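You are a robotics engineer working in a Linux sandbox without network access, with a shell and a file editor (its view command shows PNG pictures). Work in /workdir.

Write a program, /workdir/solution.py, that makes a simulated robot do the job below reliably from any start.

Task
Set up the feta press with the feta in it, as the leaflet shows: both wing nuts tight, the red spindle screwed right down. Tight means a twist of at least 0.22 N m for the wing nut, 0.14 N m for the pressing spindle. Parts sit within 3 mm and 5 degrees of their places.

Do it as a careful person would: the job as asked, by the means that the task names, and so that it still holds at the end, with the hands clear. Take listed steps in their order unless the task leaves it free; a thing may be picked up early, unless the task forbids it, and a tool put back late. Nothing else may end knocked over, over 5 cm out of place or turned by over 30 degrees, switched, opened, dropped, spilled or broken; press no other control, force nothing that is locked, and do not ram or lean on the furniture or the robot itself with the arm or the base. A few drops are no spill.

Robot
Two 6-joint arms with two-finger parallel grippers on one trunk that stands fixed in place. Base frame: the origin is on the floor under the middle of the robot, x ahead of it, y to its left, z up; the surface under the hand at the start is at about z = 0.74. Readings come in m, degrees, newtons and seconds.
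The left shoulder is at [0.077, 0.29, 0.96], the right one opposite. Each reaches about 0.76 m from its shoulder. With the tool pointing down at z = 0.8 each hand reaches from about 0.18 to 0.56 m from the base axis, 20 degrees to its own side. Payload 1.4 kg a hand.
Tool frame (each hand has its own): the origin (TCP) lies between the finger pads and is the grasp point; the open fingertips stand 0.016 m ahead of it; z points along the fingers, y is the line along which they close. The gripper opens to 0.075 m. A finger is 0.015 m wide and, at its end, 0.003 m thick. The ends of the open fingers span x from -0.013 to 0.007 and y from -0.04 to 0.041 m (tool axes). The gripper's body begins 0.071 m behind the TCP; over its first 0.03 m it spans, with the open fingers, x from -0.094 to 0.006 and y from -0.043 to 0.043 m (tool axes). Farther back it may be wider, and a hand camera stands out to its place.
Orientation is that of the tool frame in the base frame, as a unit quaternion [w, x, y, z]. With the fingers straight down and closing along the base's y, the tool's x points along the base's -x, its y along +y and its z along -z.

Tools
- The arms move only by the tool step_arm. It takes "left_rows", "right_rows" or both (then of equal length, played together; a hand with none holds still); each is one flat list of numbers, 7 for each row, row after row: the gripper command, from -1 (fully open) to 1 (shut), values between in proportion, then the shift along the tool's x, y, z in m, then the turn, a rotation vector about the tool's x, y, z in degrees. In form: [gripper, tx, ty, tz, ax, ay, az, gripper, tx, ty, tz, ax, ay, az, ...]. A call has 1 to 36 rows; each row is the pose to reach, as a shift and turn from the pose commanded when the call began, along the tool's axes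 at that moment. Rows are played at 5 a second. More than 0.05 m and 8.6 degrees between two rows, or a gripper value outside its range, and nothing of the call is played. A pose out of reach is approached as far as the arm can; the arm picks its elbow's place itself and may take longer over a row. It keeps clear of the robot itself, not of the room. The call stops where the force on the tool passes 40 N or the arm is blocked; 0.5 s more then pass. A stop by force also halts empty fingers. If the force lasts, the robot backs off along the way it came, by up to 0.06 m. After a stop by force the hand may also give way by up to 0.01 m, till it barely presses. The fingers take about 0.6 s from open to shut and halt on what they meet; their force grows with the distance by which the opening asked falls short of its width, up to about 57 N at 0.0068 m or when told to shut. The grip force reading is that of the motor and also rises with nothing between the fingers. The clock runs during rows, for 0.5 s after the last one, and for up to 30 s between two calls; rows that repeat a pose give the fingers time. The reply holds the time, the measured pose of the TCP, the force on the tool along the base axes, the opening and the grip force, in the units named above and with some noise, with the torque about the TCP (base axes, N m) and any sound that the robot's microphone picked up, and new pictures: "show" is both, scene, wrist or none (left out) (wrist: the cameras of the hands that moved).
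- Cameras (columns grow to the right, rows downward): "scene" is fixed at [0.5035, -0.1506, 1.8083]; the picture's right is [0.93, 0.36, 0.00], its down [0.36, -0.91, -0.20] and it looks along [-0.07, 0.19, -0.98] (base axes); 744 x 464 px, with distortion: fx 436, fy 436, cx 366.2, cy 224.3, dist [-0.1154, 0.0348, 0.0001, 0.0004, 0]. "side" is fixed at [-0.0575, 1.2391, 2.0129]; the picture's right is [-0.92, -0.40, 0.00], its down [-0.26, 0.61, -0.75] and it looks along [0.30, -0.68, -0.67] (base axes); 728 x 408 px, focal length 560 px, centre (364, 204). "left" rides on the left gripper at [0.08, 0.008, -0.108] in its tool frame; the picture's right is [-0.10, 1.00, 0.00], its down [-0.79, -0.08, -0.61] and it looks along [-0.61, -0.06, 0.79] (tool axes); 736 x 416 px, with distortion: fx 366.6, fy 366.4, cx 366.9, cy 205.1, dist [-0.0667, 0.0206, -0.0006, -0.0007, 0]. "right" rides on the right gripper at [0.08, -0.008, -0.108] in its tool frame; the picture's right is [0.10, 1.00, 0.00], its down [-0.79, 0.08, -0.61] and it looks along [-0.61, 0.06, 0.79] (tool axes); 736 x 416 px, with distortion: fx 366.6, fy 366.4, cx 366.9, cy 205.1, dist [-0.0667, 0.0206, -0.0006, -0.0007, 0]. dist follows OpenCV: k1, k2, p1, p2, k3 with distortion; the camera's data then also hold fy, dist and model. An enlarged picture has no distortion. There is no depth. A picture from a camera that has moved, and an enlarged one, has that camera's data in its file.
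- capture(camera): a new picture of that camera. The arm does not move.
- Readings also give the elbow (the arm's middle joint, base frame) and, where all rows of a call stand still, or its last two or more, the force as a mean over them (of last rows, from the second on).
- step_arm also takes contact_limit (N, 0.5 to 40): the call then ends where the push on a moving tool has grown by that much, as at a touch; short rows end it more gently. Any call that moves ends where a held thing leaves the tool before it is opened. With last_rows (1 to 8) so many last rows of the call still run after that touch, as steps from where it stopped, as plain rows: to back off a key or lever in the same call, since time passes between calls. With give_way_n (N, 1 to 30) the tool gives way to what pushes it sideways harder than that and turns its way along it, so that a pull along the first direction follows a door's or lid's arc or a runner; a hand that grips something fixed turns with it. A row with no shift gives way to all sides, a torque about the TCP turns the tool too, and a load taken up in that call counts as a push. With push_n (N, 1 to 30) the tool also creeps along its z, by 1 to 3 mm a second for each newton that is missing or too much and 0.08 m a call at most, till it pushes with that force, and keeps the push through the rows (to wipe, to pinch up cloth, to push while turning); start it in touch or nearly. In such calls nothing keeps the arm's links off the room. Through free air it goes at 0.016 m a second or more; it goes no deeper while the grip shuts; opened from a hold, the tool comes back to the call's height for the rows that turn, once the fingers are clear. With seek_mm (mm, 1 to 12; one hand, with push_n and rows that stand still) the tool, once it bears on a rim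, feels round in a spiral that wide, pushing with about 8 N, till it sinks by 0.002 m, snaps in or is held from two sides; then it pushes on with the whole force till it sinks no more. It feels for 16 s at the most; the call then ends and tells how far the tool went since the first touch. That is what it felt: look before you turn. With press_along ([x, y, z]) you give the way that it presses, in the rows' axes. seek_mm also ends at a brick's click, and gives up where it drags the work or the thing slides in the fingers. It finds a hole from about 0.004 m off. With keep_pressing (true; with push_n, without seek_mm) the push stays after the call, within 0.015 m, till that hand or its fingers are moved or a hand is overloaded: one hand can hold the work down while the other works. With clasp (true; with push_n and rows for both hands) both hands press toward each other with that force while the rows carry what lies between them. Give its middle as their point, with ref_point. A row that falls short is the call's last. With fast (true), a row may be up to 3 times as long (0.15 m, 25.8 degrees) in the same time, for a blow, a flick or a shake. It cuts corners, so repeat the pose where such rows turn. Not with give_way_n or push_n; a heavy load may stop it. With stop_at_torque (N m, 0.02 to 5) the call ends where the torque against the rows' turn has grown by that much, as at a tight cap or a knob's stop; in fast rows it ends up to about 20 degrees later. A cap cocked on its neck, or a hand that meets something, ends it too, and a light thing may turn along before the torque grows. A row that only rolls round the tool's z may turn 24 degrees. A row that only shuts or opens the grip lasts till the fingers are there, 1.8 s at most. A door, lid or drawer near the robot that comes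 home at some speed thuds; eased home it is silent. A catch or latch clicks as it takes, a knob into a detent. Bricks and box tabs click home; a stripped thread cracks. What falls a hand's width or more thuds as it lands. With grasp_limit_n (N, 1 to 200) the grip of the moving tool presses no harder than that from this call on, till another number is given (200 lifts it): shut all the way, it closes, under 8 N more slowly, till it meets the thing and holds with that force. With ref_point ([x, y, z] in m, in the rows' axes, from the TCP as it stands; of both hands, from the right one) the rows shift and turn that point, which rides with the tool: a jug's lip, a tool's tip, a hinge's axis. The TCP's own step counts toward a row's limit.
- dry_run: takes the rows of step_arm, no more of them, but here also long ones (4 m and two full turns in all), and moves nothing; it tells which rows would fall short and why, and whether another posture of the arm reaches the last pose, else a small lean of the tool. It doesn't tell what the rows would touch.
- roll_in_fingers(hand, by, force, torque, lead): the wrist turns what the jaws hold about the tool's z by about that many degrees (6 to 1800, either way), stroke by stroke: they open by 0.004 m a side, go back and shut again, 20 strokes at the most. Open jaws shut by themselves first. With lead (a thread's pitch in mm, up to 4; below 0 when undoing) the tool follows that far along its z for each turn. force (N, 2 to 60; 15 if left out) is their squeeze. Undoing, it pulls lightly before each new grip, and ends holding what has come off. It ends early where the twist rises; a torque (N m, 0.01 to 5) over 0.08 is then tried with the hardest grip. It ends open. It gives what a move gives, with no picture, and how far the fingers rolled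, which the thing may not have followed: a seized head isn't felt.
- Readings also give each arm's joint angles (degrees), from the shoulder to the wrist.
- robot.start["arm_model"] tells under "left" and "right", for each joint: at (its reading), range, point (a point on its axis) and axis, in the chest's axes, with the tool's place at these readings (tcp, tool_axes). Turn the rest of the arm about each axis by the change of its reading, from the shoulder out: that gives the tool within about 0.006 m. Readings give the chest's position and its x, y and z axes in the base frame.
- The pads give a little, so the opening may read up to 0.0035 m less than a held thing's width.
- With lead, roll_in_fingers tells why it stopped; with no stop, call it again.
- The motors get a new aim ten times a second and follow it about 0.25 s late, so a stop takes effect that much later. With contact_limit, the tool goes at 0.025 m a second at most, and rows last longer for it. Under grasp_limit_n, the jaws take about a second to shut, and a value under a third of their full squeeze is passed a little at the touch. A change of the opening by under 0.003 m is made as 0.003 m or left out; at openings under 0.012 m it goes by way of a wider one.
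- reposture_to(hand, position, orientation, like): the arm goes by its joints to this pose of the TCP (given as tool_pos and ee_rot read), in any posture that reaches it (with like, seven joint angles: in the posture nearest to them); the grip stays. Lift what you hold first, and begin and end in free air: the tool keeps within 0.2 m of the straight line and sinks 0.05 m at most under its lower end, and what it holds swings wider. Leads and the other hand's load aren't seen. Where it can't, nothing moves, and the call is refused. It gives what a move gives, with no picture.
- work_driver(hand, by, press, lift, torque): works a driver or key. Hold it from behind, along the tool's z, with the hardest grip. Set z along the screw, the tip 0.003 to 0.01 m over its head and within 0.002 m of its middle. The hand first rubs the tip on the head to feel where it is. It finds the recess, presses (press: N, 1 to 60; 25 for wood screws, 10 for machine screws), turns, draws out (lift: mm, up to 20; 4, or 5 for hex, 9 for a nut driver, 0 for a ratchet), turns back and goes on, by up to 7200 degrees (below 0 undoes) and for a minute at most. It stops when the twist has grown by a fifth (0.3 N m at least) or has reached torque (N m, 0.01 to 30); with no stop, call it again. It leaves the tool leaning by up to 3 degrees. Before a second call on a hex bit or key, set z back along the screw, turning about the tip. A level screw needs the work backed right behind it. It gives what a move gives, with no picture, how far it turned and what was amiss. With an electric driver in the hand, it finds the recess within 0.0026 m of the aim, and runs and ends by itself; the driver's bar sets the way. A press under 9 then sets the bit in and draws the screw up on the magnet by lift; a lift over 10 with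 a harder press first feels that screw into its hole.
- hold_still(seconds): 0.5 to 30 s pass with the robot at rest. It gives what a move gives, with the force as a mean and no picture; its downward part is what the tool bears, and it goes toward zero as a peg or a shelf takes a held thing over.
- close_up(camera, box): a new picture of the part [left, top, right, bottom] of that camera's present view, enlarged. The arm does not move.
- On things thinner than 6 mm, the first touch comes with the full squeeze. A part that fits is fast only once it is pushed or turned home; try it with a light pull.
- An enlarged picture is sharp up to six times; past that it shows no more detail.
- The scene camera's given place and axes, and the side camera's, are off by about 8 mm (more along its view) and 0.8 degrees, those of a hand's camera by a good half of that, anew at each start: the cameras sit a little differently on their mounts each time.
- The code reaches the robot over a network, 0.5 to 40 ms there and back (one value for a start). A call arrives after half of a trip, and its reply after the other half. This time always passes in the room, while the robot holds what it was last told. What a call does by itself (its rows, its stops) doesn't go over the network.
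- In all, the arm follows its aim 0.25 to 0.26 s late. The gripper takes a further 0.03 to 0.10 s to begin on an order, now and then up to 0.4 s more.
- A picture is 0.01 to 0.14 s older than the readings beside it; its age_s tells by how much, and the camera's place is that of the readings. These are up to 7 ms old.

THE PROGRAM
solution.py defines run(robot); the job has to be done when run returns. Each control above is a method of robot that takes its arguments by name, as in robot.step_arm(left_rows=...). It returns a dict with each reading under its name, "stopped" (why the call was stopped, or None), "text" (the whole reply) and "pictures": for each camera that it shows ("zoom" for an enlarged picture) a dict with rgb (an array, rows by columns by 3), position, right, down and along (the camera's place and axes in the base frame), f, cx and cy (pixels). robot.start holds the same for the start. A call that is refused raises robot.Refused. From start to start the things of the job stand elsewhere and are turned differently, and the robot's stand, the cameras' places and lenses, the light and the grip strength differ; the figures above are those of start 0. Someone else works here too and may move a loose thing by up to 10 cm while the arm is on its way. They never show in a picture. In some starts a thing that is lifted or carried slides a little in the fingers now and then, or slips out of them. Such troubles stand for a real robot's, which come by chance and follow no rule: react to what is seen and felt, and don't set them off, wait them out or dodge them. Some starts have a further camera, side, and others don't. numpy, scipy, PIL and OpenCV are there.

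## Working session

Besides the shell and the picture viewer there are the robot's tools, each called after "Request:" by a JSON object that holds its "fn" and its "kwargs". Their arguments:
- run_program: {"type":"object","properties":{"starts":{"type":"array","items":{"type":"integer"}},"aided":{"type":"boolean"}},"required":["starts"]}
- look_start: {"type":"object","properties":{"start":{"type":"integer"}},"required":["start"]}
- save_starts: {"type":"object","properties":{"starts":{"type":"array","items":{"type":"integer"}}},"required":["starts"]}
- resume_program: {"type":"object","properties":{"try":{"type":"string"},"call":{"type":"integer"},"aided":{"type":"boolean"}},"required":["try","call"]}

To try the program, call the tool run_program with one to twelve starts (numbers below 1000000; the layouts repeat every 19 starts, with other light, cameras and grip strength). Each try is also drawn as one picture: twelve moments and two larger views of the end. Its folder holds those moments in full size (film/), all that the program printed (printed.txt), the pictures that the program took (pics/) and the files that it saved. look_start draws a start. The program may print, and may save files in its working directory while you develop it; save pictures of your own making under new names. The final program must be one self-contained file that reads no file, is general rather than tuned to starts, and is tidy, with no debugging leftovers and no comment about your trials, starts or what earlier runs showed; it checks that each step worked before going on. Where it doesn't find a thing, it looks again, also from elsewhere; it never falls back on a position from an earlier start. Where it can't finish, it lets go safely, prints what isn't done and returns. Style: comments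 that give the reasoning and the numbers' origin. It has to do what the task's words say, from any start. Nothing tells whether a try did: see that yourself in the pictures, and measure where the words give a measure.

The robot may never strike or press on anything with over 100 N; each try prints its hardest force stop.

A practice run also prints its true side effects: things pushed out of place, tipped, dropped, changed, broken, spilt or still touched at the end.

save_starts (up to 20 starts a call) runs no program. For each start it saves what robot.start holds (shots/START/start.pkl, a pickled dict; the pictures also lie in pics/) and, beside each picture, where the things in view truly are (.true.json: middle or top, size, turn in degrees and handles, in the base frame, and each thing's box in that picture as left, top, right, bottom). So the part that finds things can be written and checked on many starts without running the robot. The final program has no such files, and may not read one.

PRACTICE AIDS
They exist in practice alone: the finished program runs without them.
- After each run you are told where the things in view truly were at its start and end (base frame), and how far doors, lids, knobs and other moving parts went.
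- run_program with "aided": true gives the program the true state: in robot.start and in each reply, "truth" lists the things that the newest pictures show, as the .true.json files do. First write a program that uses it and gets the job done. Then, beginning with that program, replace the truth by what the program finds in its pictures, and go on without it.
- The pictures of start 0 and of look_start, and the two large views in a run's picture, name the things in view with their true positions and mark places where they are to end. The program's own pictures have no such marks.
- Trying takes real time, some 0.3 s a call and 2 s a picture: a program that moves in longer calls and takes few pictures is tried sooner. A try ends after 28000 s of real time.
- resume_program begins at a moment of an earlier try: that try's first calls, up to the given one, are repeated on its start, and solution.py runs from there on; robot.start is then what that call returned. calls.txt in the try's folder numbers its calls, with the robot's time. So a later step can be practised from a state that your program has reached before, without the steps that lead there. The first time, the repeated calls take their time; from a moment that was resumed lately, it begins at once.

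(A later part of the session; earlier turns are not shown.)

```bash
cd /workdir/dev/src; cat p60_plan.py
```

```text
# --------------------------------------------------------------------------------------
# Room for the gripper: a map of heights, widened by three margins
# --------------------------------------------------------------------------------------
MARGINS = np.array([1.5, 4.5, 9]) * MM  # for fingertips, fingers and everything farther back


def probes_of(shape, spacing):
    """Points that leave no wider gap on the surface, so that no rod can pass between them."""
    points = np.vstack([shape.points, shape.cloud])
    kept, away = [], np.full(len(points), np.inf)
    while away.max() > spacing:
        kept.append(away.argmax())
        away = np.minimum(away, np.linalg.norm(points - points[kept[-1]], axis=1))
    return points[kept]


FINGER_PROBES, PALM_PROBES = np.vstack([FINGERS[1].points[FINGERS[1].points[:, 2] > 0], probes_of(FINGERS[1], 7.5 * MM)]), probes_of(PALM, 11 * MM)
PROBES = np.vstack([FINGER_PROBES, FINGER_PROBES * [1, -1, 1], PALM_PROBES]).astype("f4")
PROBE_SIDE = np.repeat([1, -1, 0], [len(FINGER_PROBES), len(FINGER_PROBES), len(PALM_PROBES)]).astype("f4")
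PROBE_LEVEL = np.digitize(-PROBES[:, 2], [5 * MM, 35 * MM])
# The robot's own shoulder beam, arm bases and mast.
TRUNK = Shape([(block((-76, 168), (-440, 440), (810, 852)), "black"), (cylinder(50, 850, 1500), "black")] +
              [(cylinder(65, 850, 1000, (60, y)), "black") for y in (-300, 300)], step=200)


class Relief:
    CORNER, CELL, CELLS = np.array([-0.05, -0.7]), 1.5 * MM, (700, 1000)

    def __init__(self, world, without=()):
        self.height = np.full(self.CELLS, TABLE, "f4")
        self.add(TRUNK, np.eye(4))
        for thing in world.things:
            if thing not in without and not isinstance(thing.parent, Arm):
                self.add(thing.shape, thing.T)
        discs = [cv2.getStructuringElement(cv2.MORPH_ELLIPSE, (2 * round(m / self.CELL) + 1,) * 2) for m in MARGINS]
        self.widened = np.array([cv2.dilate(self.height, disc) + m for disc, m in zip(discs, MARGINS)], "f4")

    def add(self, shape, T):
        for corners, planes in zip(shape.corners, shape.planes):
            corners, normals = apply(T, corners), planes[:, :3] @ T[:3, :3].T
            cells = (corners[:, :2] - self.CORNER) / self.CELL
            low, high = np.clip([cells.min(0), cells.max(0) + 2], 0, self.CELLS).astype(int)
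            if (high > low).all():
                inside = np.zeros(high - low, "u1")
                cv2.fillConvexPoly(inside, cv2.convexHull(np.round((cells - low)[:, ::-1] * 16).astype("i4")), 1, shift=4)
                x, y = (self.CORNER[k] + self.CELL * np.arange(low[k], high[k]) for k in (0, 1))
                top = np.full(high - low, corners[:, 2].max())
                for n, d in zip(normals, planes[:, 3] - normals @ T[:3, 3]):
                    if n[2] > 0.3:
                        top = np.minimum(top, -(d + n[0] * x[:, None] + n[1] * y) / n[2])
                part = self.height[low[0]:high[0], low[1]:high[1]]
                part[:] = np.where(inside, np.maximum(part, top), part)

    def cells(self, points):
        at = np.clip(((points[..., :2] - self.CORNER.astype("f4")) / self.CELL + 0.5).astype("i4"), 0, np.array(self.CELLS, "i4") - 1)
        return at[..., 0] * self.CELLS[1] + at[..., 1]

    def lack(self, points, level):
        """How far the points (last axis but one) would have to rise to be clear; below zero they are."""
        return (self.widened.take(self.cells(points) + level * self.height.size) - points[..., 2]).max(-1)

    def gripper_lack(self, tools, widths, level=PROBE_LEVEL):
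        tools = tools.astype("f4")
        points = PROBES @ tools[:, :3, :3].transpose(0, 2, 1) + tools[:, None, :3, 3]
        points += (np.reshape(widths, (-1, 1)).astype("f4") / 2 * PROBE_SIDE)[..., None] * tools[:, None, :3, 1]
        return self.lack(points, level)


# --------------------------------------------------------------------------------------
# Grasps
# --------------------------------------------------------------------------------------
def around(step=15):
    return [rot(Z, a) @ X for a in range(0, 180, step)]


# For each kind: middle of the pinch (mm), closing axis, width (mm), how far the tips go past it (mm), cost.
PINCHES = {
    "base": [((x, 0, 45), axis, 8, 6, 0) for x in (-88, 88) for axis in around()],
    "tray": [((x, y, 12), Y, 2.6, 6, abs(x) / 50) for x in (-22, 0, 22) for y in (-46, 46)] +
            [((x, y, 12), X, 2.6, 6, 0.6 + abs(y) / 50) for x in (-68.6, 68.6) for y in (-24, 0, 24)],
    "drain": [((x, y, z), X, 7.9, 6, abs(y) / 20 + (z > 18) * 0.4) for x in (-60.5, 60.5) for y in (-5, 0, 5) for z in (17, 21)],
    "mould": [((0, 0, 44), Y, 66, 8, 0)] + [((0, y, 46), Y, 3.5, 8, 0.4) for y in (-31.2, 31.2)] +
             [((x, y, 46), X, 3.5, 8, 0.8 + abs(y) / 50) for x in (-53.7, 53.7) for y in (-14, 0, 14)],
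    "feta": [((0, 0, 33), Y, 55, 5, 0)],
    "plate": [((0, 0, 23), axis, 25.8, 6, 0) for axis in around()],
    "tube": [((0, 0, 75), axis, 17.8, 7, 0) for axis in around()],
    # Squeezed across its diagonal, the bar can be reached by a leaning tool, though it sits less firmly.
    "bar": [((x, 0, 9), rot(X, a) @ Y, 32 * np.cos(a * DEG) + 13.8 * np.sin(abs(a) * DEG), 6 + abs(a) / 8, abs(x) / 40 + abs(a) / 14)
            for x in (-15, 0, 15) for a in (-32, -24, -12, 0, 12, 24, 32)],
    # By its wing tips (aslant if it has rolled onto one of them), or by its hub.
    "nut": [((0, 0, 16.5), rot(Z, a) @ X, 41.6 - abs(a) / 18, 4, 0.2 + abs(a) / 40) for a in (-18, 0, 18)] + [((0, 0, 8), Y, 17, 5, 0)],
    "spindle": [((0, 0, 56), axis, 42.3, 7, 0) for axis in around(60) @ rot(Z, 30)] +
               [((0, 0, 56), axis, 47, 7, 0.4) for axis in around(60)] + [((0, 0, 31), axis, 10.8, 7, 0.3) for axis in around(30)],
}
SQUEEZE = {"feta": 5, "base": 20, "bar": 60}  # N; the feta would keep a dent from about 7 N on
WIDE, NARROW = 14 * MM, 7 * MM  # by how much the jaws stand open beyond the pinch
BACK_OFF, LIFT, HOVER = 40 * MM, 26 * MM, 12 * MM  # LIFT clears the pegs, cradles and holder
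REGRIP = 1.5  # the cost of putting a thing down on the way; leaning the tool by 50 degrees costs 1


def opened(width, by):
    """Under 12 mm the jaws would go by way of a wider opening."""
    return np.clip(width + by, 12.5 * MM, OPEN)


def clears(tool, opening, cloud, margin):
    """Whether the fingers keep the margin from all points, and the palm 5 mm."""
    return all(part.depth(apply(inv(where), cloud)).max() < -(5 * MM if part is PALM else margin) for part, where in gripper(tool, min(opening, OPEN)))


@functools.cache
def grasps_of(kind):
    """Tool poses in a thing's frame, each pinch from all sides and either way round; their widths and costs."""
    rows, cloud = [], SHAPES[kind].cloud
    for at, axis, width, past, cost in PINCHES[kind]:
        for y, lean in itertools.product((axis, -np.asarray(axis)), np.arange(-105, 106, 7.5 if kind == "nut" else 15)):
            z = rot(y, lean) @ unit(-Z + y * y[2])
            T = pose(np.array(at) * MM + (past - 16) * MM * z, np.c_[np.cross(y, z), y, z])
            if all(clears(T, width * MM + by, cloud, 0.8 * MM) for by in (NARROW / 2, WIDE)):
                rows.append((T, width * MM, cost))
    return [np.array(column) for column in zip(*rows)]


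def moved(tools, up=0.0, back=0.0):
    tools = tools.copy()
    tools[..., :3, 3] -= back * tools[..., :3, 2]
    tools[..., 2, 3] += up
    return tools


def strain(arm, tools, rise):
    """The cost of working at these tool poses, of backing off from them and of rising by rise. A camera
    that looks far from straight down sees little of what lies under the fingers."""
    room = np.min([leeway(arm.aims(T)) for T in (tools, moved(tools, up=rise), moved(tools, back=BACK_OFF))], 0)
    lean, gaze = (np.arccos(np.clip(-tools[..., 2, :3] @ way, -1, 1)) / DEG for way in (Z, arm.camera.local[:3, 2]))
    return np.where(room > 0, np.maximum(1 - room / 12, 0) ** 2 * 1.5 + (lean / 50) ** 2 + (np.maximum(gaze - 45, 0) / 35) ** 2, np.inf)


def way_in(relief, tools, openings):
    """By how much the gripper would have to rise to come clear along its own axis to each pose."""
    return np.max([relief.gripper_lack(moved(tools, back=back), openings) for back in (0, BACK_OFF / 2, BACK_OFF)], 0)


def take_costs(arm, relief, tools, widths, costs):
    """Adds to the costs that of taking hold at each tool pose."""
    costs = costs + strain(arm, tools, LIFT)
    k = np.flatnonzero(np.isfinite(costs))
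    for by, allowed, extra in [(WIDE, 0, 0.7), (NARROW, 0, 2), (NARROW, MARGINS[0], np.inf)]:
        k = k[way_in(relief, tools[k], opened(widths[k], by)) > allowed]
        costs[k] += extra
    return costs


def put_costs(arm, relief, tools, widths, costs, seat, spare=MARGINS[0]):
    """Adds to the costs that of letting go at each tool pose, or as far above it as the seat allows."""
    costs = costs + strain(arm, tools, seat.entry + HOVER)
    k = np.flatnonzero(np.isfinite(costs))
    lack = way_in(relief, tools[k], opened(widths[k], NARROW)).clip(0)
    costs[k] += np.where(lack <= seat.fall + spare, lack / 0.02 + 2 * (lack > seat.fall), np.inf)
    return costs


class Seat:
    """Where a thing is to be let go on another (None: in the room). entry: how far above that it meets
    what guides it; fall: from how far above that it may be let go if the fingers lack room; within:
    how far off to the side it may end; suits: adds costs for the grasps that won't do; ends: where it
    comes to rest, if it is let go tipped."""

    def __init__(self, on, local, entry=0.0, fall=0.0, within=np.inf, suits=None, ends=None):
        self.on, self.local, self.entry, self.fall, self.within, self.suits = on, local, entry, fall, within, suits
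        self.ends = local if ends is None else ends

    @property
    def T(self):
        return self.local if self.on is None else self.on.T @ self.local


def free_seats(world, relief, kind, near, count):
    """Level places on and between the boards where the kind can be put down for a new grip; the
    nearer to the points near, the more of them. A nut rights itself from a tip of up to 44 degrees."""
    rng, shape = np.random.default_rng(), SHAPES[kind]
    boards = np.array([board.T[:2, 3] for board in world.all("green board", "white board")] or [near[0][:2]])
    low, high = boards.min(0) - (0.17, 0.12), boards.max(0) + (0.17, 0.12)
    low[0] = max(low[0], world.edge + 0.03)
    ways = [(rest, 0) for rest, _ in RESTS[kind][:1]] + [(UPRIGHT, tip) for tip in ([-24, -12, 12, 24] if kind == "nut" else [])]
    seats = []
    for _ in range(40 * count):
        at = near[rng.integers(len(near))][:2] + rng.normal(size=2) * rng.uniform(0.04, 0.2)
        (rest, tip), turn = ways[rng.integers(len(ways))], rot(Z, rng.uniform(0, 360))
        points = np.r_[at, 0] + (shape.cloud - shape.middle) @ (turn @ rest).T
        heights = relief.height.take(relief.cells(np.vstack([points + 10 * MM * way for way in (X, -X, Y, -Y)])))
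        if np.ptp(heights) < 2 * MM and heights[0] < TABLE + 1.5 * BOARD and ((points[:, :2] > low) & (points[:, :2] < high)).all():
            rests = pose(np.r_[at, heights.mean() - points[:, 2].min()] - turn @ rest @ shape.middle, turn @ rest)
            edge = pose(-np.sign(tip) * HUB * Y)
            seats.append(Seat(None, rests @ edge @ pose(R=rot(X, tip)) @ inv(edge), fall=2 * MM, ends=rests))
            if len(seats) == count:
                break
    return seats


def next_leg(world, thing, seats, known=()):
    """The arm, grasp and seat of the first leg of the best way to bring a thing to one of the seats.
    Where one grip can't do it well, the way leads over one or two places on the table, new or known."""
    arms, (grasps, widths, own) = list(world.arms.values()), grasps_of(thing.kind)
    relief, holder = Relief(world, [thing]), thing.parent if thing.parent in arms else None
    if holder:
        grasps, widths, own = np.vstack([grasps, [inv(thing.local)]]), np.r_[widths, holder.width], np.r_[own, np.inf]

    def taking(T, among):
        return np.array([take_costs(arm, relief, T @ grasps, widths, np.where(ok, own, np.inf)) for arm, ok in zip(arms, among)])

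    def putting(seat, among):
        return np.array([put_costs(arm, relief, seat.T @ grasps, widths, np.where(ok, 0.0, np.inf) + (seat.suits(arm, seat, grasps) if seat.suits else 0), seat)
                         for arm, ok in zip(arms, among)])

    every = np.ones((2, len(grasps)), bool)
    first, last = taking(thing.T, every & (not holder)), np.array([putting(seat, every) for seat in seats])
    if holder:
        first[arms.index(holder), -1] = 0
    totals, stops = first + last, list(seats)
    for twice in (False, True):
        if totals.min() < (2 * REGRIP + 5 if twice else REGRIP + 1.5):
            break
        places = free_seats(world, relief, thing.kind, [thing.T[:3, 3], seats[0].T[:3, 3]], 300) + list(known)
        if not places:
            break
        down = np.array([putting(place, twice | np.isfinite(first)) for place in places]) + REGRIP
        up = np.array([taking(place.ends, twice | np.isfinite(last).any(0)) for place in places])
        onward = (up + last.min(0)).min((1, 2))
        if twice:
            onward = (up + (down + onward[:, None, None]).min(0)).min((1, 2))
        totals, stops = np.concatenate([totals, first + down + onward[:, None, None]]), stops + places
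    if not np.isfinite(totals.min()):
        return None
    stop, arm, k = np.unravel_index(totals.argmin(), totals.shape)
    return arms[arm], grasps[k], widths[k], stops[stop]
```

```bash
cd /workdir/dev/src; cat p70_rig.py
```

```text
# --------------------------------------------------------------------------------------
# Moving and looking
# --------------------------------------------------------------------------------------
class Trouble(Exception):
    """A step didn't work out as planned; it is worth another try."""


class Lost(Trouble):
    """A thing isn't where it was believed to be."""

    def __init__(self, thing, why="isn't where it was"):
        super().__init__(f"the {thing.kind} {why}")
        self.thing = thing


class Blocked(Trouble):
    """The arm has met something where there should be nothing."""


STRIDE, SWING = 0.04, 7.5 * DEG  # the most for one row: a little under what step_arm allows
# Out of the scene camera's way; with a load, still over the table.
PARKED = {hand: joints(hand, pose((0.1, 0.55 * s, 1.0), rot(Z, 80 * s) @ DOWN)) for hand, s in zip(HANDS, (1, -1))}
ASIDE = {hand: joints(hand, pose((0.4, 0.42 * s, 0.95), rot(Z, 30 * s) @ DOWN)) for hand, s in zip(HANDS, (1, -1))}
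LANDMARKS = ("base", "green board", "tray", "drain", "mould", "feta", "plate", "tube", "bar", "spindle")
# By how much a thing on the table may have moved: hardly, or noticeably.
STILL, NUDGED, PUSHED = spread(0, 0), spread((0.7, 0.7, 0.05), (0.03, 0.03, 0.5)), spread((10, 10, 0.5), (0.5, 0.5, 12))
SCREWED = spread((0.3, 0.3, 2), (0.5, 0.5, 15))  # a part on its thread may not have followed the fingers


def rows_apart(A, B):
    d = gap(A, B)
    return max(np.linalg.norm(d[:3]) / STRIDE, np.linalg.norm(d[3:]) / SWING)


class Rig:
    def __init__(self, robot):
        self.robot, self.world = robot, World(robot.start)
        self.arms = list(self.world.arms.values())
        self.lenses = {hand: Picture(robot.start["pictures"][hand]) for hand in HANDS}

    def call(self, control, **arguments):
        try:
            reply = getattr(self.robot, control)(**arguments)
        except self.robot.Refused as refusal:
            raise Trouble(f"{control} was refused: {refusal}") from refusal
        for arm in self.arms:
            if arm.hand + "_tool_pos" in reply:
                arm.note(reply)
        return reply

    def play(self, arm, readings, **options):
        """Leads the tool through poses, given as they should read; tells whether it was stopped. The rows
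        count from the reading, not from the last command: what the arm trails by then cancels, and a stop
        leaves nothing to track."""
        while True:
            rows, last, turn = [], arm.read, np.zeros(3)
            while readings and len(rows) < 36 * 7:
                n = max(int(np.ceil(rows_apart(last, readings[0]) / (3 if options.get("fast") else 1) - 0.05)), 1)
                last = nudge(last, gap(last, readings[0]) / n)
                readings = readings[n == 1:]
                step = inv(arm.read) @ last
                short = rotvec(step[:3, :3]) / DEG
                turn = min(short, short - 360 * unit(short), key=lambda v: np.linalg.norm(v - turn))  # on past 180 degrees
                rows += [arm.grip, *step[:3, 3], *turn]
            arm.asked = last
            stopped = self.call("step_arm", **{arm.hand + "_rows": [float(v) for v in rows]}, **options)["stopped"]
            if arm.held and arm.width < max(0.3 * arm.pinch, arm.pinch - 7 * MM):
                raise Lost(arm.held, "has slipped")
            if stopped or not readings:
                return stopped

    def move(self, arm, T, **options):
        """In a straight line to the true pose T."""
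        return self.play(arm, [forward(arm.hand, arm.aim(T))[0]] * 2, **options)

    def steer(self, arm, T, within=MM):
        """The same in free air. Friction leaves the tool off at random, by some 0.7 mm sideways and 1 mm in
        height, so it is tried again while it is off by more than within, or twice that in height."""
        for _ in range(4):
            if self.move(arm, T):
                raise Blocked("the arm was stopped on its way")
            if np.linalg.norm(gap(arm.T, T) * [1, 1, 0.5, 0.04, 0.04, 0.04]) < within:
                break

    def jaws(self, arm, width, **options):
        arm.grip = float(np.clip(1 - 2 * width / OPEN, -1, 1))
        self.play(arm, [arm.read], **options)

    def route(self, arm, goal):
        """Tool readings on the way to the joint readings goal: up, across by the joints, and down again, no
        higher than it takes to keep 15 mm clear. An empty hand also keeps above the rods' height, in case
        something has been moved; a load is carried low, in case it slips."""
        def climb(q, level):
            T = forward(arm.hand, q)[0]
            ups = np.linspace(0, max(level - T[2, 3], 0), 6)[1:]
            return [q] + [joints(arm.hand, shifted(T, up * Z)).clip(np.minimum(LOWEST, q), np.maximum(HIGHEST, q)) for up in ups]

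        load = apply(arm.held.local, arm.held.shape.cloud) if arm.held else np.zeros((1, 3))
        far = np.linalg.norm(forward(arm.hand, goal)[0][:3, 3] - arm.read[:3, 3]) > 0.08
        relief, bent, best = Relief(self.world), arm.bent(goal), None
        for level, draw_in in itertools.product(np.arange(0.91 if far and not arm.held else 0.79, 1.12, 0.03), (0, 25)):
            rise, fall = climb(arm.q, level), climb(goal, level)[::-1]
            halfway = ((rise[-1] + fall[0]) / 2 + draw_in * np.array([0, -1, 0.5, 0, 0, 0])).clip(LOWEST, HIGHEST)
            corners = rise + [halfway] + fall
            path = [q for a, b in zip(corners, corners[1:]) for q in np.linspace(a, b, int(np.abs(b - a).max() / 2.5) + 2)[1:]]
            chains = [forward(arm.hand, q + bent) for q in path]
            tools = np.array([shifted(chain[0], arm.errors[12:15]) for chain in chains])
            wrists = np.array([chain[1][3:5] for chain in chains]) - 45 * MM * Z
            lack = np.max([relief.gripper_lack(tools, arm.width, level=2), relief.lack(wrists, 2),
                           relief.lack(load @ tools[:, :3, :3].transpose(0, 2, 1) + tools[:, None, :3, 3], 2)], 0)
            lengths = np.linalg.norm(np.diff(tools[:, :3, 3], axis=0), axis=1)
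            sideways = np.linalg.norm(np.diff(tools[:, :2], axis=0) * [0.1, 0.1, 0.1, 1], axis=(1, 2))
            risk = float(np.maximum(lack[1:] + 6 * MM, 0) @ sideways)
            cost = lengths.sum() + 1e4 * risk
            if best is None or cost < best[0]:
                best = cost, path, (rise[-1], fall[0])
            if not risk:
                break
        _, path, corners = best
        readings, last = [], arm.read
        poses = [forward(arm.hand, q)[0] for q in path]
        for q, T, following in zip(path, poses, poses[1:] + [None]):
            at_corner = any(np.allclose(q, corner) for corner in corners) and rows_apart(last, T) > 0.05
            if following is None or at_corner or rows_apart(last, following) > 1:
                readings += [T] * (1 + at_corner)  # the arm trails, and would cut the corner
                last = T
        return readings + [last]

    def fly(self, arm, goal):
        if self.play(arm, self.route(arm, goal.clip(LOWEST, HIGHEST))):
            raise Blocked("the arm was stopped on its way")

    def park(self, arm):
        goal = (ASIDE if arm.held else PARKED)[arm.hand]
        if np.abs(arm.q - goal).max() > 10:
            self.fly(arm, goal)

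    def travel(self, arm, goal):
        """One arm works at a time."""
        self.park(self.arms[arm is self.arms[0]])
        self.fly(arm, goal)

    def measure(self, thing, picture, camera, *slacks, mover=None):
        """Fits the thing in the picture. True: seen and taken in. False: not there. None: out of sight.
        slacks: by how much it, or the mover that it rides on, may have moved, likeliest first; a later one
        has to fit clearly better."""
        world, mover, best = self.world, mover or thing, None
        blockers, lever = world.blockers(thing, camera), about(thing.T[:3, 3] - mover.T[:3, 3])
        for k, slack in enumerate(slacks or [STILL]):
            cov = 2 * (world.doubt(thing, camera) + lever @ slack @ lever.T)  # wide, since the filter tends to be too sure
            fit = Fit(picture, camera.T, thing.shape, thing.T, cov, blockers)
            if not fit.in_view:
                return None
            merit = fit.support + 0.4 * fit.tint - (0.05 + 3 / len(fit.sight.edge)) * k  # few edges are easily fitted by chance
            if convincing(thing.kind, fit, 0.06 if k else -0.06) and (best is None or merit > best[0]):
                best = merit, fit, slack
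        if best is None:
            return False
        world.loosen(mover, best[2])
        world.accept(thing, camera, best[1])
        return True

    def snap(self, arm):
        return Picture(self.call("capture", camera=arm.hand)["pictures"][arm.hand])

    def enlarged(self, picture, camera, points, most=4):
        """A close-up of the part of the picture that shows these points."""
        u = picture.project(apply(inv(camera.T), points))
        low, high = u.min(0) - 25, u.max(0) + 25
        size = picture.size * np.clip(((high - low) / picture.size).max(), 1 / most, 1)
        corner = np.clip((low + high - size) / 2, 0, picture.size - size)
        box = [int(v) for v in np.r_[corner, corner + size]]
        return Picture(self.call("close_up", camera=camera.kind, box=box)["pictures"]["zoom"])

    def share(self, thing, picture, camera):
        """How much of a thing's edges the picture should show."""
        return Sight(picture, camera.T, thing.shape, thing.T, self.world.blockers(thing, camera)).share

    def get_bearings(self, arm, picture, skip=None):
        """Measures whatever large things the picture shows and the filter isn't sure of, largest first."""
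        for thing in sorted(self.world.all(*LANDMARKS), key=lambda t: LANDMARKS.index(t.kind)):
            unsure = np.trace(self.world.doubt(thing, arm.camera)[:3, :3]) > (1.5 * MM) ** 2
            if unsure and thing not in (skip, arm.held) and np.linalg.norm(thing.T[:3, 3] - arm.T[:3, 3]) < 0.4:
                if self.share(thing, picture, arm.camera) > 0.45:
                    self.measure(thing, picture, arm.camera)

    def witnesses(self, picture, camera, skip=None):
        """The base and what is on it, each with how well the picture should show it, best first."""
        base = self.world.base
        members = [t for t in self.world.things if base in (t, t.parent) and t is not skip and t.kind not in ("nut", "feta")]
        worth = [self.share(t, picture, camera) * np.sqrt(t.shape.radius / base.shape.radius) * (0.5 if t.kind == "tray" else 1) for t in members]
        return sorted(zip(worth, members), key=lambda pair: -pair[0])

    def check_press(self, picture, camera, skip=None):
        """Measures the base and what is on it. Whatever is seen first tells whether it has moved."""
        base, witnesses = self.world.base, self.witnesses(picture, camera, skip)
        for k, (worth, thing) in enumerate(witnesses[:2]):
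            if worth > 0.1 and self.measure(thing, picture, camera, NUDGED, PUSHED, mover=base):
                for worth, other in witnesses[k + 1:]:
                    if worth > 0.07:
                        self.measure(other, picture, camera)
                return
        if witnesses[0][0] > 0.2:
            raise Lost(base)

    def lookout(self, arm, T):
        """A tool pose at the height of T and near it, from which the camera sees the press past the load."""
        now, relief, best = arm.T, Relief(self.world), (-np.inf, T)
        for aside in np.vstack([0 * Z, ring(0.06, 0, n=8), ring(0.12, 0, n=8)]):
            arm.T = shifted(T, aside)  # for a moment, to see what would hide what
            lack = max(relief.gripper_lack(arm.T[None], arm.width, level=2)[0], relief.lack(apply(arm.held.T, arm.held.shape.cloud), 2))
            if leeway(arm.aims(arm.T)) > 0 and lack < 0:
                worth = min(self.witnesses(self.lenses[arm.hand], arm.camera)[0][0], 0.35) - np.linalg.norm(aside)
                best = max(best, (worth, arm.T), key=lambda pair: pair[0])
        arm.T = now
        return best[1]

    def viewpoint(self, arm, point, distance, roll=0):
        """Joint readings from which the hand's camera sees the point beyond its fingertips, from as nearly
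        above as may be, with the wrist about at the given roll."""
        mount = arm.camera.local
        seen = apply(mount, distance * unit(np.array([0, -0.2, 1])))
        turns = [rot(Z, yaw) @ DOWN @ rot(Y, lean) for yaw in range(0, 360, 15) for lean in range(-45, 46, 15)]
        tools = np.array([pose(point - R @ seen, R) for R in turns])
        q, slant = arm.aims(tools), np.arccos(unit((tools @ mount)[:, :3, 3] - point)[:, 2]) / DEG
        cost = np.abs(q[:, 4]) / 60 + np.abs(q[:, 5] - roll) / 30 + (slant / 50) ** 2 + np.maximum(8 - leeway(q), 0)
        cost += 500 * np.maximum(Relief(self.world).gripper_lack(tools, arm.width, level=2) + 30 * MM, 0)
        return q[cost.argmin()]


# --------------------------------------------------------------------------------------
# Surveying the table
# --------------------------------------------------------------------------------------
LYING = spread((15, 15, 0.15), (0.08, 0.08, 5))  # a thing as first found


class Surveyor(Rig):
    def calibrate(self, arm):
        """The fingers tell how the camera is mounted; the base, seen from two sides, how the arm errs."""
        world, base = self.world, self.world.base
        fingers = Thing(world, "jaws", np.eye(4), spread(0.15, 0.2), arm)
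        for roll in (-35, 35):
            self.travel(arm, self.viewpoint(arm, apply(base.T, 30 * MM * Z), 0.32, roll))
            picture = self.snap(arm)
            fingers.shape = jaws_shape(arm.width)
            fit = Fit(picture, arm.camera.T, fingers.shape, fingers.T, world.doubt(fingers, arm.camera), [(RAIL, arm.T, MM)])
            if fit.support > 0.4:
                world.accept(fingers, arm.camera, fit)
            if not self.measure(base, picture, arm.camera):
                raise Lost(base)
            self.get_bearings(arm, picture)

    def overview(self):
        """The table as the scene camera sees it with both arms aside: whole, and three times enlarged."""
        for arm in self.arms:
            self.park(arm)
        whole = Picture(self.call("capture", camera="scene")["pictures"]["scene"])
        x0, x1, y0, y1 = WORKPLACE
        grid = np.array(list(itertools.product(np.linspace(x0, x1, 12), np.linspace(y0, y1, 24), [TABLE + 0.02])))
        u = whole.project(apply(inv(self.world.scene.T), grid))
        size = whole.size // 3
        low, high = np.clip([u.min(0), u.max(0) - size], 0, whole.size - size)
        shots = []
        for corner in itertools.product(*[np.linspace(a, b, int((b - a) / (0.92 * s)) + 2).astype(int) for a, b, s in zip(low, high, size)]):
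            if ((u > corner) & (u < corner + size)).all(1).any():
                shots.append(self.call("close_up", camera="scene", box=[int(v) for v in (*corner, *(corner + size))])["pictures"]["zoom"])
        return whole, mosaic(shots)

    def discover(self, thing, picture, camera, area=None, rests=None):
        """Puts a thing, with whatever rides on it, at the most convincing fit of its kind in the picture."""
        world, kind, before = self.world, thing.kind, (thing.T, list(self.world.things))
        group = world.group(thing)
        world.things = others = [t for t in world.things if t not in group]
        for fit in scan(world, picture, camera, kind, area or (max(WORKPLACE[0], world.edge - 0.02), *WORKPLACE[1:]), rests):
            if convincing(kind, fit) or group[1:]:
                T, doubt = world.settle(kind, level(fit.T, kind))
                if group[1:] and T[:3, 0] @ before[0][:3, 0] < 0:  # the base looks the same from both ends
                    T = T @ pose(R=rot(Z, 180))
                world.reset(thing, T, LYING + doubt)
                world.things = others + group
                if self.measure(thing, picture, camera, STILL, spread(2, 6)):
                    return True
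        world.reset(thing, before[0], LYING)
        world.things = before[1]
        return False

    def search(self, thing, near):
        """Looks for a thing with the hands' cameras: near the point first, then all over the workplace."""
        places = np.array(list(itertools.product((0.3, 0.5), np.arange(-0.35, 0.6, 0.225), [TABLE]))) + max(self.world.edge - 0.2, 0) * X
        for point in [np.r_[near[:2], TABLE], *sorted(places, key=lambda p: np.linalg.norm(p - near))]:
            arm = self.world.arms["left" if point[1] > 0 else "right"]
            if not arm.held:
                self.travel(arm, self.viewpoint(arm, point, 0.36))
                picture = self.snap(arm)
                self.get_bearings(arm, picture)
                if self.discover(thing, picture, arm.camera, (point[0] - 0.16, point[0] + 0.16, point[1] - 0.16, point[1] + 0.16)):
                    return True
        return False

    def take_stock(self, skip=None):
        """Checks on all loose things from above, and returns that picture. What isn't there is struck off."""
        world = self.world
        _, picture = self.overview()
        if skip is not world.base and skip in world.things:
            world.things.remove(skip)
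        gone = [t for t in world.all("green board", *PINCHES)
                if t.parent is None and t is not skip and self.measure(t, picture, world.scene, STILL, PUSHED) is False]
        world.things = [t for t in world.things if t not in gone or t is world.base]
        for thing in gone:
            self.discover(thing, picture, world.scene)
        return picture

    def find_again(self, thing):
        """Finds a lost thing. What has moved it may have moved others as well."""
        near = thing.T[:3, 3]
        if not (self.discover(thing, self.take_stock(thing), self.world.scene) or self.search(thing, near)):
            raise Lost(thing, "isn't to be found")

    def fixture(self, kind, T):
        """Notes a peg, cradle or holder, which the part on it hides as yet."""
        self.world.add(kind, T, spread(0.5, 0.5))

    def survey(self):
        """Finds everything that the scene camera shows. Returns all parts, found or not."""
        world = self.world
        whole, picture = self.overview()
        world.things, sought = [], []

        def find(kind, area=None, where=picture):
            sought.append(Thing(world, kind, pose((0.4, 0, TABLE)), LYING))
            return sought[-1] if self.discover(sought[-1], where, world.scene, area) else None

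        world.base = find("base") or sought[0]
        if not world.things and not self.search(world.base, world.base.T[:3, 3]):
            raise Trouble("the base isn't to be found")
        x, y = world.base.T[:2, 3]
        world.edge = find_edge(whole, world.scene.T, x - 0.12) or x - 0.2
        find("leaflet", (x + 0.15, x + 0.45, y - 0.3, y + 0.3), whole)
        find("green board", (x - 0.15, x + 0.12, y - 0.5, y + 0.5))
        # The white board hardly stands out from the table, but the tubes on its pegs tell where it is:
        # these are 100 mm apart and 95 mm from its middle, on the side away from the base.
        board = Thing(world, "white board", np.eye(4), LYING)
        fits = [fit for fit in scan(world, picture, world.scene, "tube", WORKPLACE, height=TABLE + BOARD) if convincing("tube", fit)]
        for a, b in itertools.combinations([fit.T[:3, 3] for fit in fits], 2):
            if abs(np.linalg.norm(a - b) - 0.1) < 8 * MM:
                out = unit(np.cross(a - b, Z)) * np.sign(np.cross(a - b, Z) @ (a - world.base.T[:3, 3]))
                board.local = pose(np.r_[((a + b) / 2 - 0.095 * out)[:2], TABLE], np.c_[out, np.cross(Z, out), Z])
                world.reset(board, board.local, spread((3, 3, 0.15), (0.08, 0.08, 1.5)))
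                world.things.append(board)
                self.measure(board, picture, world.scene)
                break
        else:
            find("white board", (x - 0.15, x + 0.12, y - 0.5, y + 0.5))
        for kind in ("bar", "drain", "mould", "plate", "tube", "tube", "spindle", "tray", "feta", "nut", "nut"):
            find(kind)
        for part in world.all("tube", "bar"):
            self.fixture("peg" if part.kind == "tube" else "cradle", part.T)
        for spindle in world.all("spindle"):
            x, y = apply(spindle.T, 20 * MM * Z)[:2]
            if not find("holder", (x - 0.07, x + 0.07, y - 0.07, y + 0.07)) and spindle.T[2, 2] > 0.9:
                self.fixture("holder", pose((x, y, TABLE + BOARD)))
        return [thing for thing in sought if thing.kind in PINCHES]
```

```bash
cd /workdir/dev/src; cat p80_handle.py p82_drag.py
```

```text
# --------------------------------------------------------------------------------------
# Taking and putting
# --------------------------------------------------------------------------------------
def in_fingers(arm, thing, mm, degrees):
    """A covariance of nudges of a thing, given about the TCP and along the tool's axes."""
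    A = about(thing.T[:3, 3] - arm.T[:3, 3]) @ turned(arm.T[:3, :3])
    return A @ spread(mm, degrees) @ A.T


def misfit(thing, seat):
    """How far a thing lies from its seat: sideways, upward, and in degrees."""
    d = gap(seat.T, thing.T)
    turn = angle_between(seat.T[:3, 2], thing.T[:3, 2]) if thing.kind == "tube" else np.linalg.norm(d[3:]) / DEG
    return np.linalg.norm(d[:2]), d[2], turn


def sits(thing, seat):
    aside, above, turn = misfit(thing, seat)
    return aside < seat.within and above < 2.5 * MM and turn < 4


def on_thread(thing):
    """Whether this is a nut that stands on a rod, or the spindle in its bush."""
    if thing.kind not in THREADS or getattr(thing.parent, "kind", None) != "base":
        return False
    x, y, z = thing.local[:3, 3]
    return np.hypot(abs(x) - ROD_X * (thing.kind == "nut"), y) < 3 * MM and z < THREADS[thing.kind].mouth + MM and thing.local[2, 2] > 0.99


class Hands(Surveyor):
    def look_at(self, arm, thing, *slacks, picture=None):
        """Measures the thing with the arm's camera, enlarged if it is small in the picture."""
        picture = picture or self.snap(arm)
        self.get_bearings(arm, picture, thing)
        seen = self.measure(thing, picture, arm.camera, *slacks)
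        points = apply(thing.T, thing.shape.points)
        if seen is not None and (np.ptp(picture.project(apply(inv(arm.camera.T), points)), axis=0) < 0.45 * picture.size).all():
            seen = self.measure(thing, self.enlarged(picture, arm.camera, points), arm.camera, *([] if seen else slacks))
        return seen

    def inspect(self, thing):
        """A close look, from the hand on its side."""
        arm = self.world.arms["left" if thing.T[1, 3] > 0 else "right"]
        self.travel(arm, self.viewpoint(arm, apply(thing.T, thing.shape.middle), 0.24))
        if not self.look_at(arm, thing, spread(2, 2), PUSHED + spread(4, 5)):
            raise Lost(thing)

    def approach(self, arm, thing, grasp, width):
        """Brings the open fingers round the thing, looking again as they get near."""
        def tool(back):
            return moved(thing.T @ grasp, back=back)

        def room(by):
            return way_in(Relief(self.world, self.world.group(thing)), tool(0)[None], opened(width, by))[0]

        def look():
            picture = self.snap(arm)
            if base in (thing, thing.parent):
                self.check_press(picture, arm.camera, thing if thing.parent else None)
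            slacks = (STILL, SCREWED) if on_thread(thing) else (NUDGED, PUSHED + spread(0, 4))
            if thing is not base and not self.look_at(arm, thing, *slacks, picture=picture):
                raise Lost(thing)
            if room(NARROW) > 3 * MM or leeway(arm.aim(tool(0))) < -2:
                raise Trouble(f"the {thing.kind} lies otherwise than planned")

        base, above = self.world.base, moved(tool(BACK_OFF), up=35 * MM)
        self.travel(arm, arm.aim(moved(above, up=max(Relief(self.world).gripper_lack(above[None], arm.width)[0], 0))))
        look()
        self.jaws(arm, opened(width, NARROW if room(WIDE) > 0 else WIDE), grasp_limit_n=200)  # a limit would slow them
        self.steer(arm, tool(25 * MM), 1.5 * MM)
        look()
        self.steer(arm, tool(20 * MM))
        if self.move(arm, tool(0), contact_limit=5) and np.linalg.norm(gap(arm.T, tool(0))[:3]) > 2.5 * MM:
            self.move(arm, tool(BACK_OFF))
            raise Trouble(f"the fingers met something on their way to the {thing.kind}")
        self.steer(arm, tool(0))

    def grip(self, arm, thing, width, force):
        """The pads give, so the opening may read 3.5 mm less than the width."""
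        self.jaws(arm, 0, grasp_limit_n=force)
        if not max(width - 5 * MM, 0.4 * MM) < arm.width < width + 3 * MM:
            self.let_go(arm, width)
            raise Trouble(f"the fingers missed the {thing.kind}")

    def take(self, arm, thing, grasp, width):
        self.approach(arm, thing, grasp, width)
        self.grip(arm, thing, width, SQUEEZE.get(thing.kind, 30))
        # The pads have centred the thing and set it square between them.
        off = gap(np.eye(4), inv(arm.T) @ thing.T @ grasp) * [1, 0, 1, 0, 1, 0]
        self.world.reset(thing, arm.T @ nudge(np.eye(4), off) @ inv(grasp), in_fingers(arm, thing, (0.8, 0.5, 0.8), (1, 1.5, 1)), arm)
        arm.held, arm.pinch = thing, arm.width
        self.move(arm, moved(arm.T, up=LIFT))
        self.check_hold(arm)

    def check_hold(self, arm, picture=None):
        """Measures how the load sits in the fingers, where it may have slid or turned."""
        thing = arm.held
        firm, slid = in_fingers(arm, thing, 0.3, 0.4), in_fingers(arm, thing, (4, 1, 4), (8 if thing.kind == "nut" else 3, 12, 3))
        if not self.look_at(arm, thing, firm, slid, picture=picture):
            raise Lost(thing, "isn't in the fingers as it was")

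    def let_go(self, arm, width):
        """Opens the jaws no wider than needed, and backs off."""
        arm.held = None
        self.jaws(arm, opened(width, NARROW))
        self.move(arm, moved(arm.T, back=BACK_OFF))

    def lower(self, arm, by, limit):
        """Straight down by so much, or to a touch; tells whether it touched."""
        return self.move(arm, moved(arm.T, up=-by), contact_limit=limit)

    def hover(self, arm, seat):
        """Carries the load to just above where it enters its seat. Till the press has been seen, the load stays above its rods."""
        thing = arm.held

        def tool(up):
            return moved(seat.T @ inv(thing.local), up=up)

        clear = max(seat.entry + 35 * MM, TABLE + ROD_TOP + HOVER - seat.T[2, 3]) if seat.on else 35 * MM
        self.travel(arm, arm.aim(self.lookout(arm, tool(clear)) if seat.on else tool(clear)))
        self.check_aim(arm, seat)
        if leeway(arm.aim(tool(0))) < -2:
            raise Trouble(f"the place of the {thing.kind} is out of reach")
        if np.linalg.norm(gap(arm.T, tool(clear))[:2]) > 8 * MM:
            self.travel(arm, arm.aim(tool(clear)))
        self.steer(arm, tool(seat.entry + HOVER))
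        self.check_aim(arm, seat)

    def check_aim(self, arm, seat):
        picture = self.snap(arm)
        if seat.on:
            self.check_press(picture, arm.camera)
        self.check_hold(arm, picture)

    def insert(self, arm, seat):
        """Lowers the load into its seat, or as near as the fingers can follow it."""
        thing = arm.held
        soft = thing.kind == "feta"

        def tool(up):
            return moved(seat.T @ inv(thing.local), up=up)

        def short():
            return misfit(thing, seat)[1] - fall

        fall = np.clip(way_in(Relief(self.world), tool(0)[None], opened(arm.pinch, NARROW))[0], 0, seat.fall)
        beyond = 0 if fall else 1.5 * MM
        for _ in range(5):
            self.steer(arm, tool(seat.entry + 3 * MM), (0.5 if seat.on else 2) * MM)
            self.lower(arm, short() + beyond, 3 if soft else 4)
            if not soft and short() > 2.5 * MM and abs(short() + fall - seat.entry) < 4 * MM:  # on the rim: feel for the way in
                self.play(arm, [arm.read] * 2, push_n=4, seek_mm=4, press_along=[float(v) for v in -arm.read[2, :3]])
            if not soft and short() > 2.5 * MM:
                self.lower(arm, short() + beyond, 8)
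            if short() < 2.5 * MM:
                break
            if seat.on and short() + fall < seat.entry - 6 * MM:  # it found the way in, but jammed: next time straight from there
                self.world.loosen(self.world.base, spread((1.5, 1.5, 0), (0, 0, 0.3)))
                self.world.tie(thing, seat.on, seat.T, spread((0.6, 0.6, 1000), 90))
            self.move(arm, moved(arm.T, up=seat.entry + HOVER - misfit(thing, seat)[1]))
            self.check_aim(arm, seat)
        else:
            raise Trouble(f"the {thing.kind} doesn't go down into its place")
        # Its guides leave it some play; the plays of the parts on each other would add up to too much.
        for _ in range(3 if seat.on is self.world.base and thing.kind in ("tray", "drain") else 0):
            self.check_aim(arm, seat)
            if misfit(thing, seat)[0] < 0.6 * seat.within:
                break
            self.move(arm, moved(arm.T, up=3 * MM))
            self.steer(arm, tool(fall + 2 * MM), 0.5 * MM)
            self.lower(arm, short() + beyond, 4)

    def release(self, arm, seat):
        """Lets go, and looks where the load has come to rest."""
        world, thing = self.world, arm.held
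        ends = shifted(seat.ends if seat.on is None else seat.T, gap(seat.T, thing.T)[:3] * [1, 1, 0] * (seat.on is None))
        if seat.on:
            world.reset(thing, ends, spread((1, 1, 0.5), (0.4, 0.4, 1)), world.base)
        else:
            world.attach(thing, None, spread((1.5, 1.5, 1), (1, 1, 3)))
            thing.local = ends
        self.let_go(arm, arm.pinch)
        picture = self.snap(arm)
        if seat.on:
            self.check_press(picture, arm.camera, thing)
        if self.look_at(arm, thing, STILL, spread(6, 6), picture=picture) is False:
            raise Lost(thing, "isn't where it was put")

    def fetch(self, thing, seats):
        """Brings a thing above one of the seats, with new grips on the way if need be. Returns the arm and that seat."""
        known = []
        for _ in range(10):
            leg = next_leg(self.world, thing, seats, known)
            if leg is None and not isinstance(thing.parent, Arm):
                self.inspect(thing)
                leg = next_leg(self.world, thing, seats)
            if leg is None:
                raise Trouble(f"there is no way to bring the {thing.kind} to its place")
            arm, grasp, width, seat = leg
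            known = [] if seat in seats or arm.held else [seat]
            if not arm.held:
                self.take(arm, thing, grasp, width)
                continue
            self.hover(arm, seat)
            if seat in seats:
                return arm, seat
            self.insert(arm, seat)
            self.release(arm, seat)
        raise Trouble(f"no grip on the {thing.kind} would do")

    def shed(self, arm):
        """Sets down whatever is in the fingers on a free place, feeling for the table."""
        thing = arm.held
        if arm.width > max(0.3 * arm.pinch, MM):
            arm.pinch = 0.0
            seats = free_seats(self.world, Relief(self.world), thing.kind, [arm.T[:3, 3]], 100)
            costs = [strain(arm, (seat.T @ inv(thing.local))[None], 60 * MM)[0] for seat in seats]
            if np.isfinite(costs).any():
                self.travel(arm, arm.aim(moved(seats[np.argmin(costs)].T @ inv(thing.local), up=60 * MM)))
            self.lower(arm, arm.T[2, 3] - TABLE, 4)
        self.world.attach(thing, None, STILL)
        self.let_go(arm, OPEN)


# --------------------------------------------------------------------------------------
# Dragging the base within reach
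# --------------------------------------------------------------------------------------
# A hand can give a nut half a turn up to 0.44 m from its swing axis, and with a slight lean up to 0.475 m.
EASY_REACH, FULL_REACH = 0.42, 0.46
SKID = 0.11  # torque over force of the base's friction, in m, as its turn under a sideways pull shows
LEGS, STEPS = 2, 6  # a pull has two straight legs, since a thing led by one point can't go sideways at once
FOOTPRINT = np.array([x + 1j * y for x in np.linspace(-110, 110, 9) for y in np.linspace(-62.5, 62.5, 5) if abs(x) > 100 or abs(y) > 60]) * MM


def flat(T):
    """Place and heading on the table, each as a complex number."""
    return complex(*T[:2, 3]), unit(T[:2, 0]) @ [1, 1j]


def stretch(place, heading):
    """How far the less handy of the rods is from the swing axis nearer to it."""
    return np.max([np.min([abs(place + side * ROD_X * heading - complex(*hip[:2])) for hip in HIP.values()], 0) for side in (1, -1)], 0)


def trail(T, side, pulls):
    """Places and headings that the base goes through, for each row of pulls on one of its rods."""
    place, heading = flat(T)
    rod, heading, track = place + side * ROD_X * heading, np.full(len(pulls), heading), []
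    for step in np.repeat(pulls / STEPS, STEPS, axis=1).T:
        rod = rod + step
        heading = heading * np.exp(1j * side * ROD_X * (step / heading).imag / (SKID ** 2 + ROD_X ** 2))
        track.append([rod - side * ROD_X * heading, heading])
    return np.transpose(track, (1, 2, 0))


def best_pull(world, relief, side):
    """The cost and the base's poses of the shortest pull that brings both rods well within reach. The base
    keeps 10 mm from the boards and overhangs the table by 20 mm at most."""
    free = (relief.height < TABLE + 3 * MM).astype("u1")
    room = relief.CELL * (cv2.distanceTransform(free, cv2.DIST_L2, 5) - cv2.distanceTransform(1 - free, cv2.DIST_L2, 5))

    def crowding(places, headings):
        outline = places[..., None] + headings[..., None] * FOOTPRINT
        gaps = np.minimum(room.take(relief.cells(np.stack([outline.real, outline.imag], -1))) - 10 * MM, outline.real - world.edge + 20 * MM)
        return np.maximum(-gaps.min(-1), 0)

    rng, T = np.random.default_rng(), world.base.T
    now, pulls = crowding(*np.array(flat(T))[:, None]), np.zeros((1, LEGS))
    for scatter in (0.08, 0.03, 0.01):
        pulls = pulls[rng.integers(len(pulls), size=4000)] + scatter * rng.normal(size=(4000, LEGS, 2)) @ [1, 1j]
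        places, headings = trail(T, side, pulls)
        crowded, turned_by = crowding(places, headings), np.angle(headings[:, -1] / flat(T)[1])
        costs = ((np.maximum(stretch(places[:, -1], headings[:, -1]) - EASY_REACH, 0) / 0.015) ** 2 + np.abs(pulls).sum(1) / 0.1 + (turned_by / (30 * DEG)) ** 2
                 + (np.maximum(crowded.max(1) - now, 0) / (4 * MM)) ** 2 + crowded[:, -1] / (10 * MM))
        best, pulls = costs.argmin(), pulls[np.argsort(costs)[:40]]
    return costs[best], [pose((p.real, p.imag, T[2, 3]), rot(Z, np.angle(h) / DEG)) for p, h in zip(places[best], headings[best])]


def plan_drag(world):
    """The arm, grasp and width, and the base's poses, for the best pull. The fingers take a rod, or the tube on it,
    low enough for the press not to tip."""
    base, *riders = group = world.group(world.base)
    relief, plans = Relief(world, group), []
    cloud = np.vstack([base.shape.cloud] + [apply(t.local, t.shape.cloud) for t in riders])
    for side in (1, -1):
        cost, poses = best_pull(world, relief, side)
        grasps, widths, _ = (column[side * grasps_of("base")[0][:, 0, 3] > 0] for column in grasps_of("base"))
        if any(t.kind == "tube" and side * t.local[0, 3] > 0 for t in riders):
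            widths = np.full(len(grasps), PINCHES["tube"][0][2] * MM)
        for arm in world.arms.values():
            if not arm.held:
                costs = np.max([take_costs(arm, relief, T @ grasps, widths, cost) for T in [base.T] + poses[2::3]], 0)
                plans += [(costs[k], arm, grasps[k], widths[k], poses) for k in np.flatnonzero(np.isfinite(costs))]
    for _, arm, grasp, width, poses in sorted(plans, key=lambda plan: plan[0]):
        if all(clears(moved(grasp, back=back), width + WIDE, cloud, 2 * MM) for back in (0, BACK_OFF / 2, BACK_OFF)):
            return arm, grasp, width, poses
    raise Trouble("no hand can take hold of the base")


class Hauler(Hands):
    def drag(self):
        world, base = self.world, self.world.base
        arm, grasp, width, poses = plan_drag(world)
        planned = base.T
        self.approach(arm, base, grasp, width)
        if np.linalg.norm(gap(planned, base.T) * [1, 1, 0, 0, 0, 0.1]) > 8 * MM:
            self.move(arm, moved(arm.T, back=BACK_OFF))
            return
        self.grip(arm, base, width, SQUEEZE["base"])
        wound = np.zeros(6)  # the soft arm trails its command by up to 30 mm, and would spring on when it lets go
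        for T in poses:
            if self.move(arm, T @ grasp, contact_limit=20):
                wound *= 0
                break
            wound += gap(arm.read, arm.asked)
        self.play(arm, [nudge(arm.read, -wound)] * 2)
        rod = about(T[:3, 3] - (T @ grasp)[:3, 3])
        world.reset(base, shifted(T, gap(T @ grasp, arm.T)[:3] * [1, 1, 0]), rod @ spread((3, 3, 0.15), (0.08, 0.08, 8)) @ rod.T)
        self.let_go(arm, width + NARROW)
        self.look_over_press(arm)

    def look_over_press(self, arm, roll=0):
        self.travel(arm, self.viewpoint(arm, apply(self.world.base.T, 50 * MM * Z), 0.3, roll))
        picture = self.snap(arm)
        self.check_press(picture, arm.camera)
        return picture

    def bring_within_reach(self):
        for _ in range(4):
            if stretch(*flat(self.world.base.T)) < FULL_REACH:
                break
            self.drag()
```

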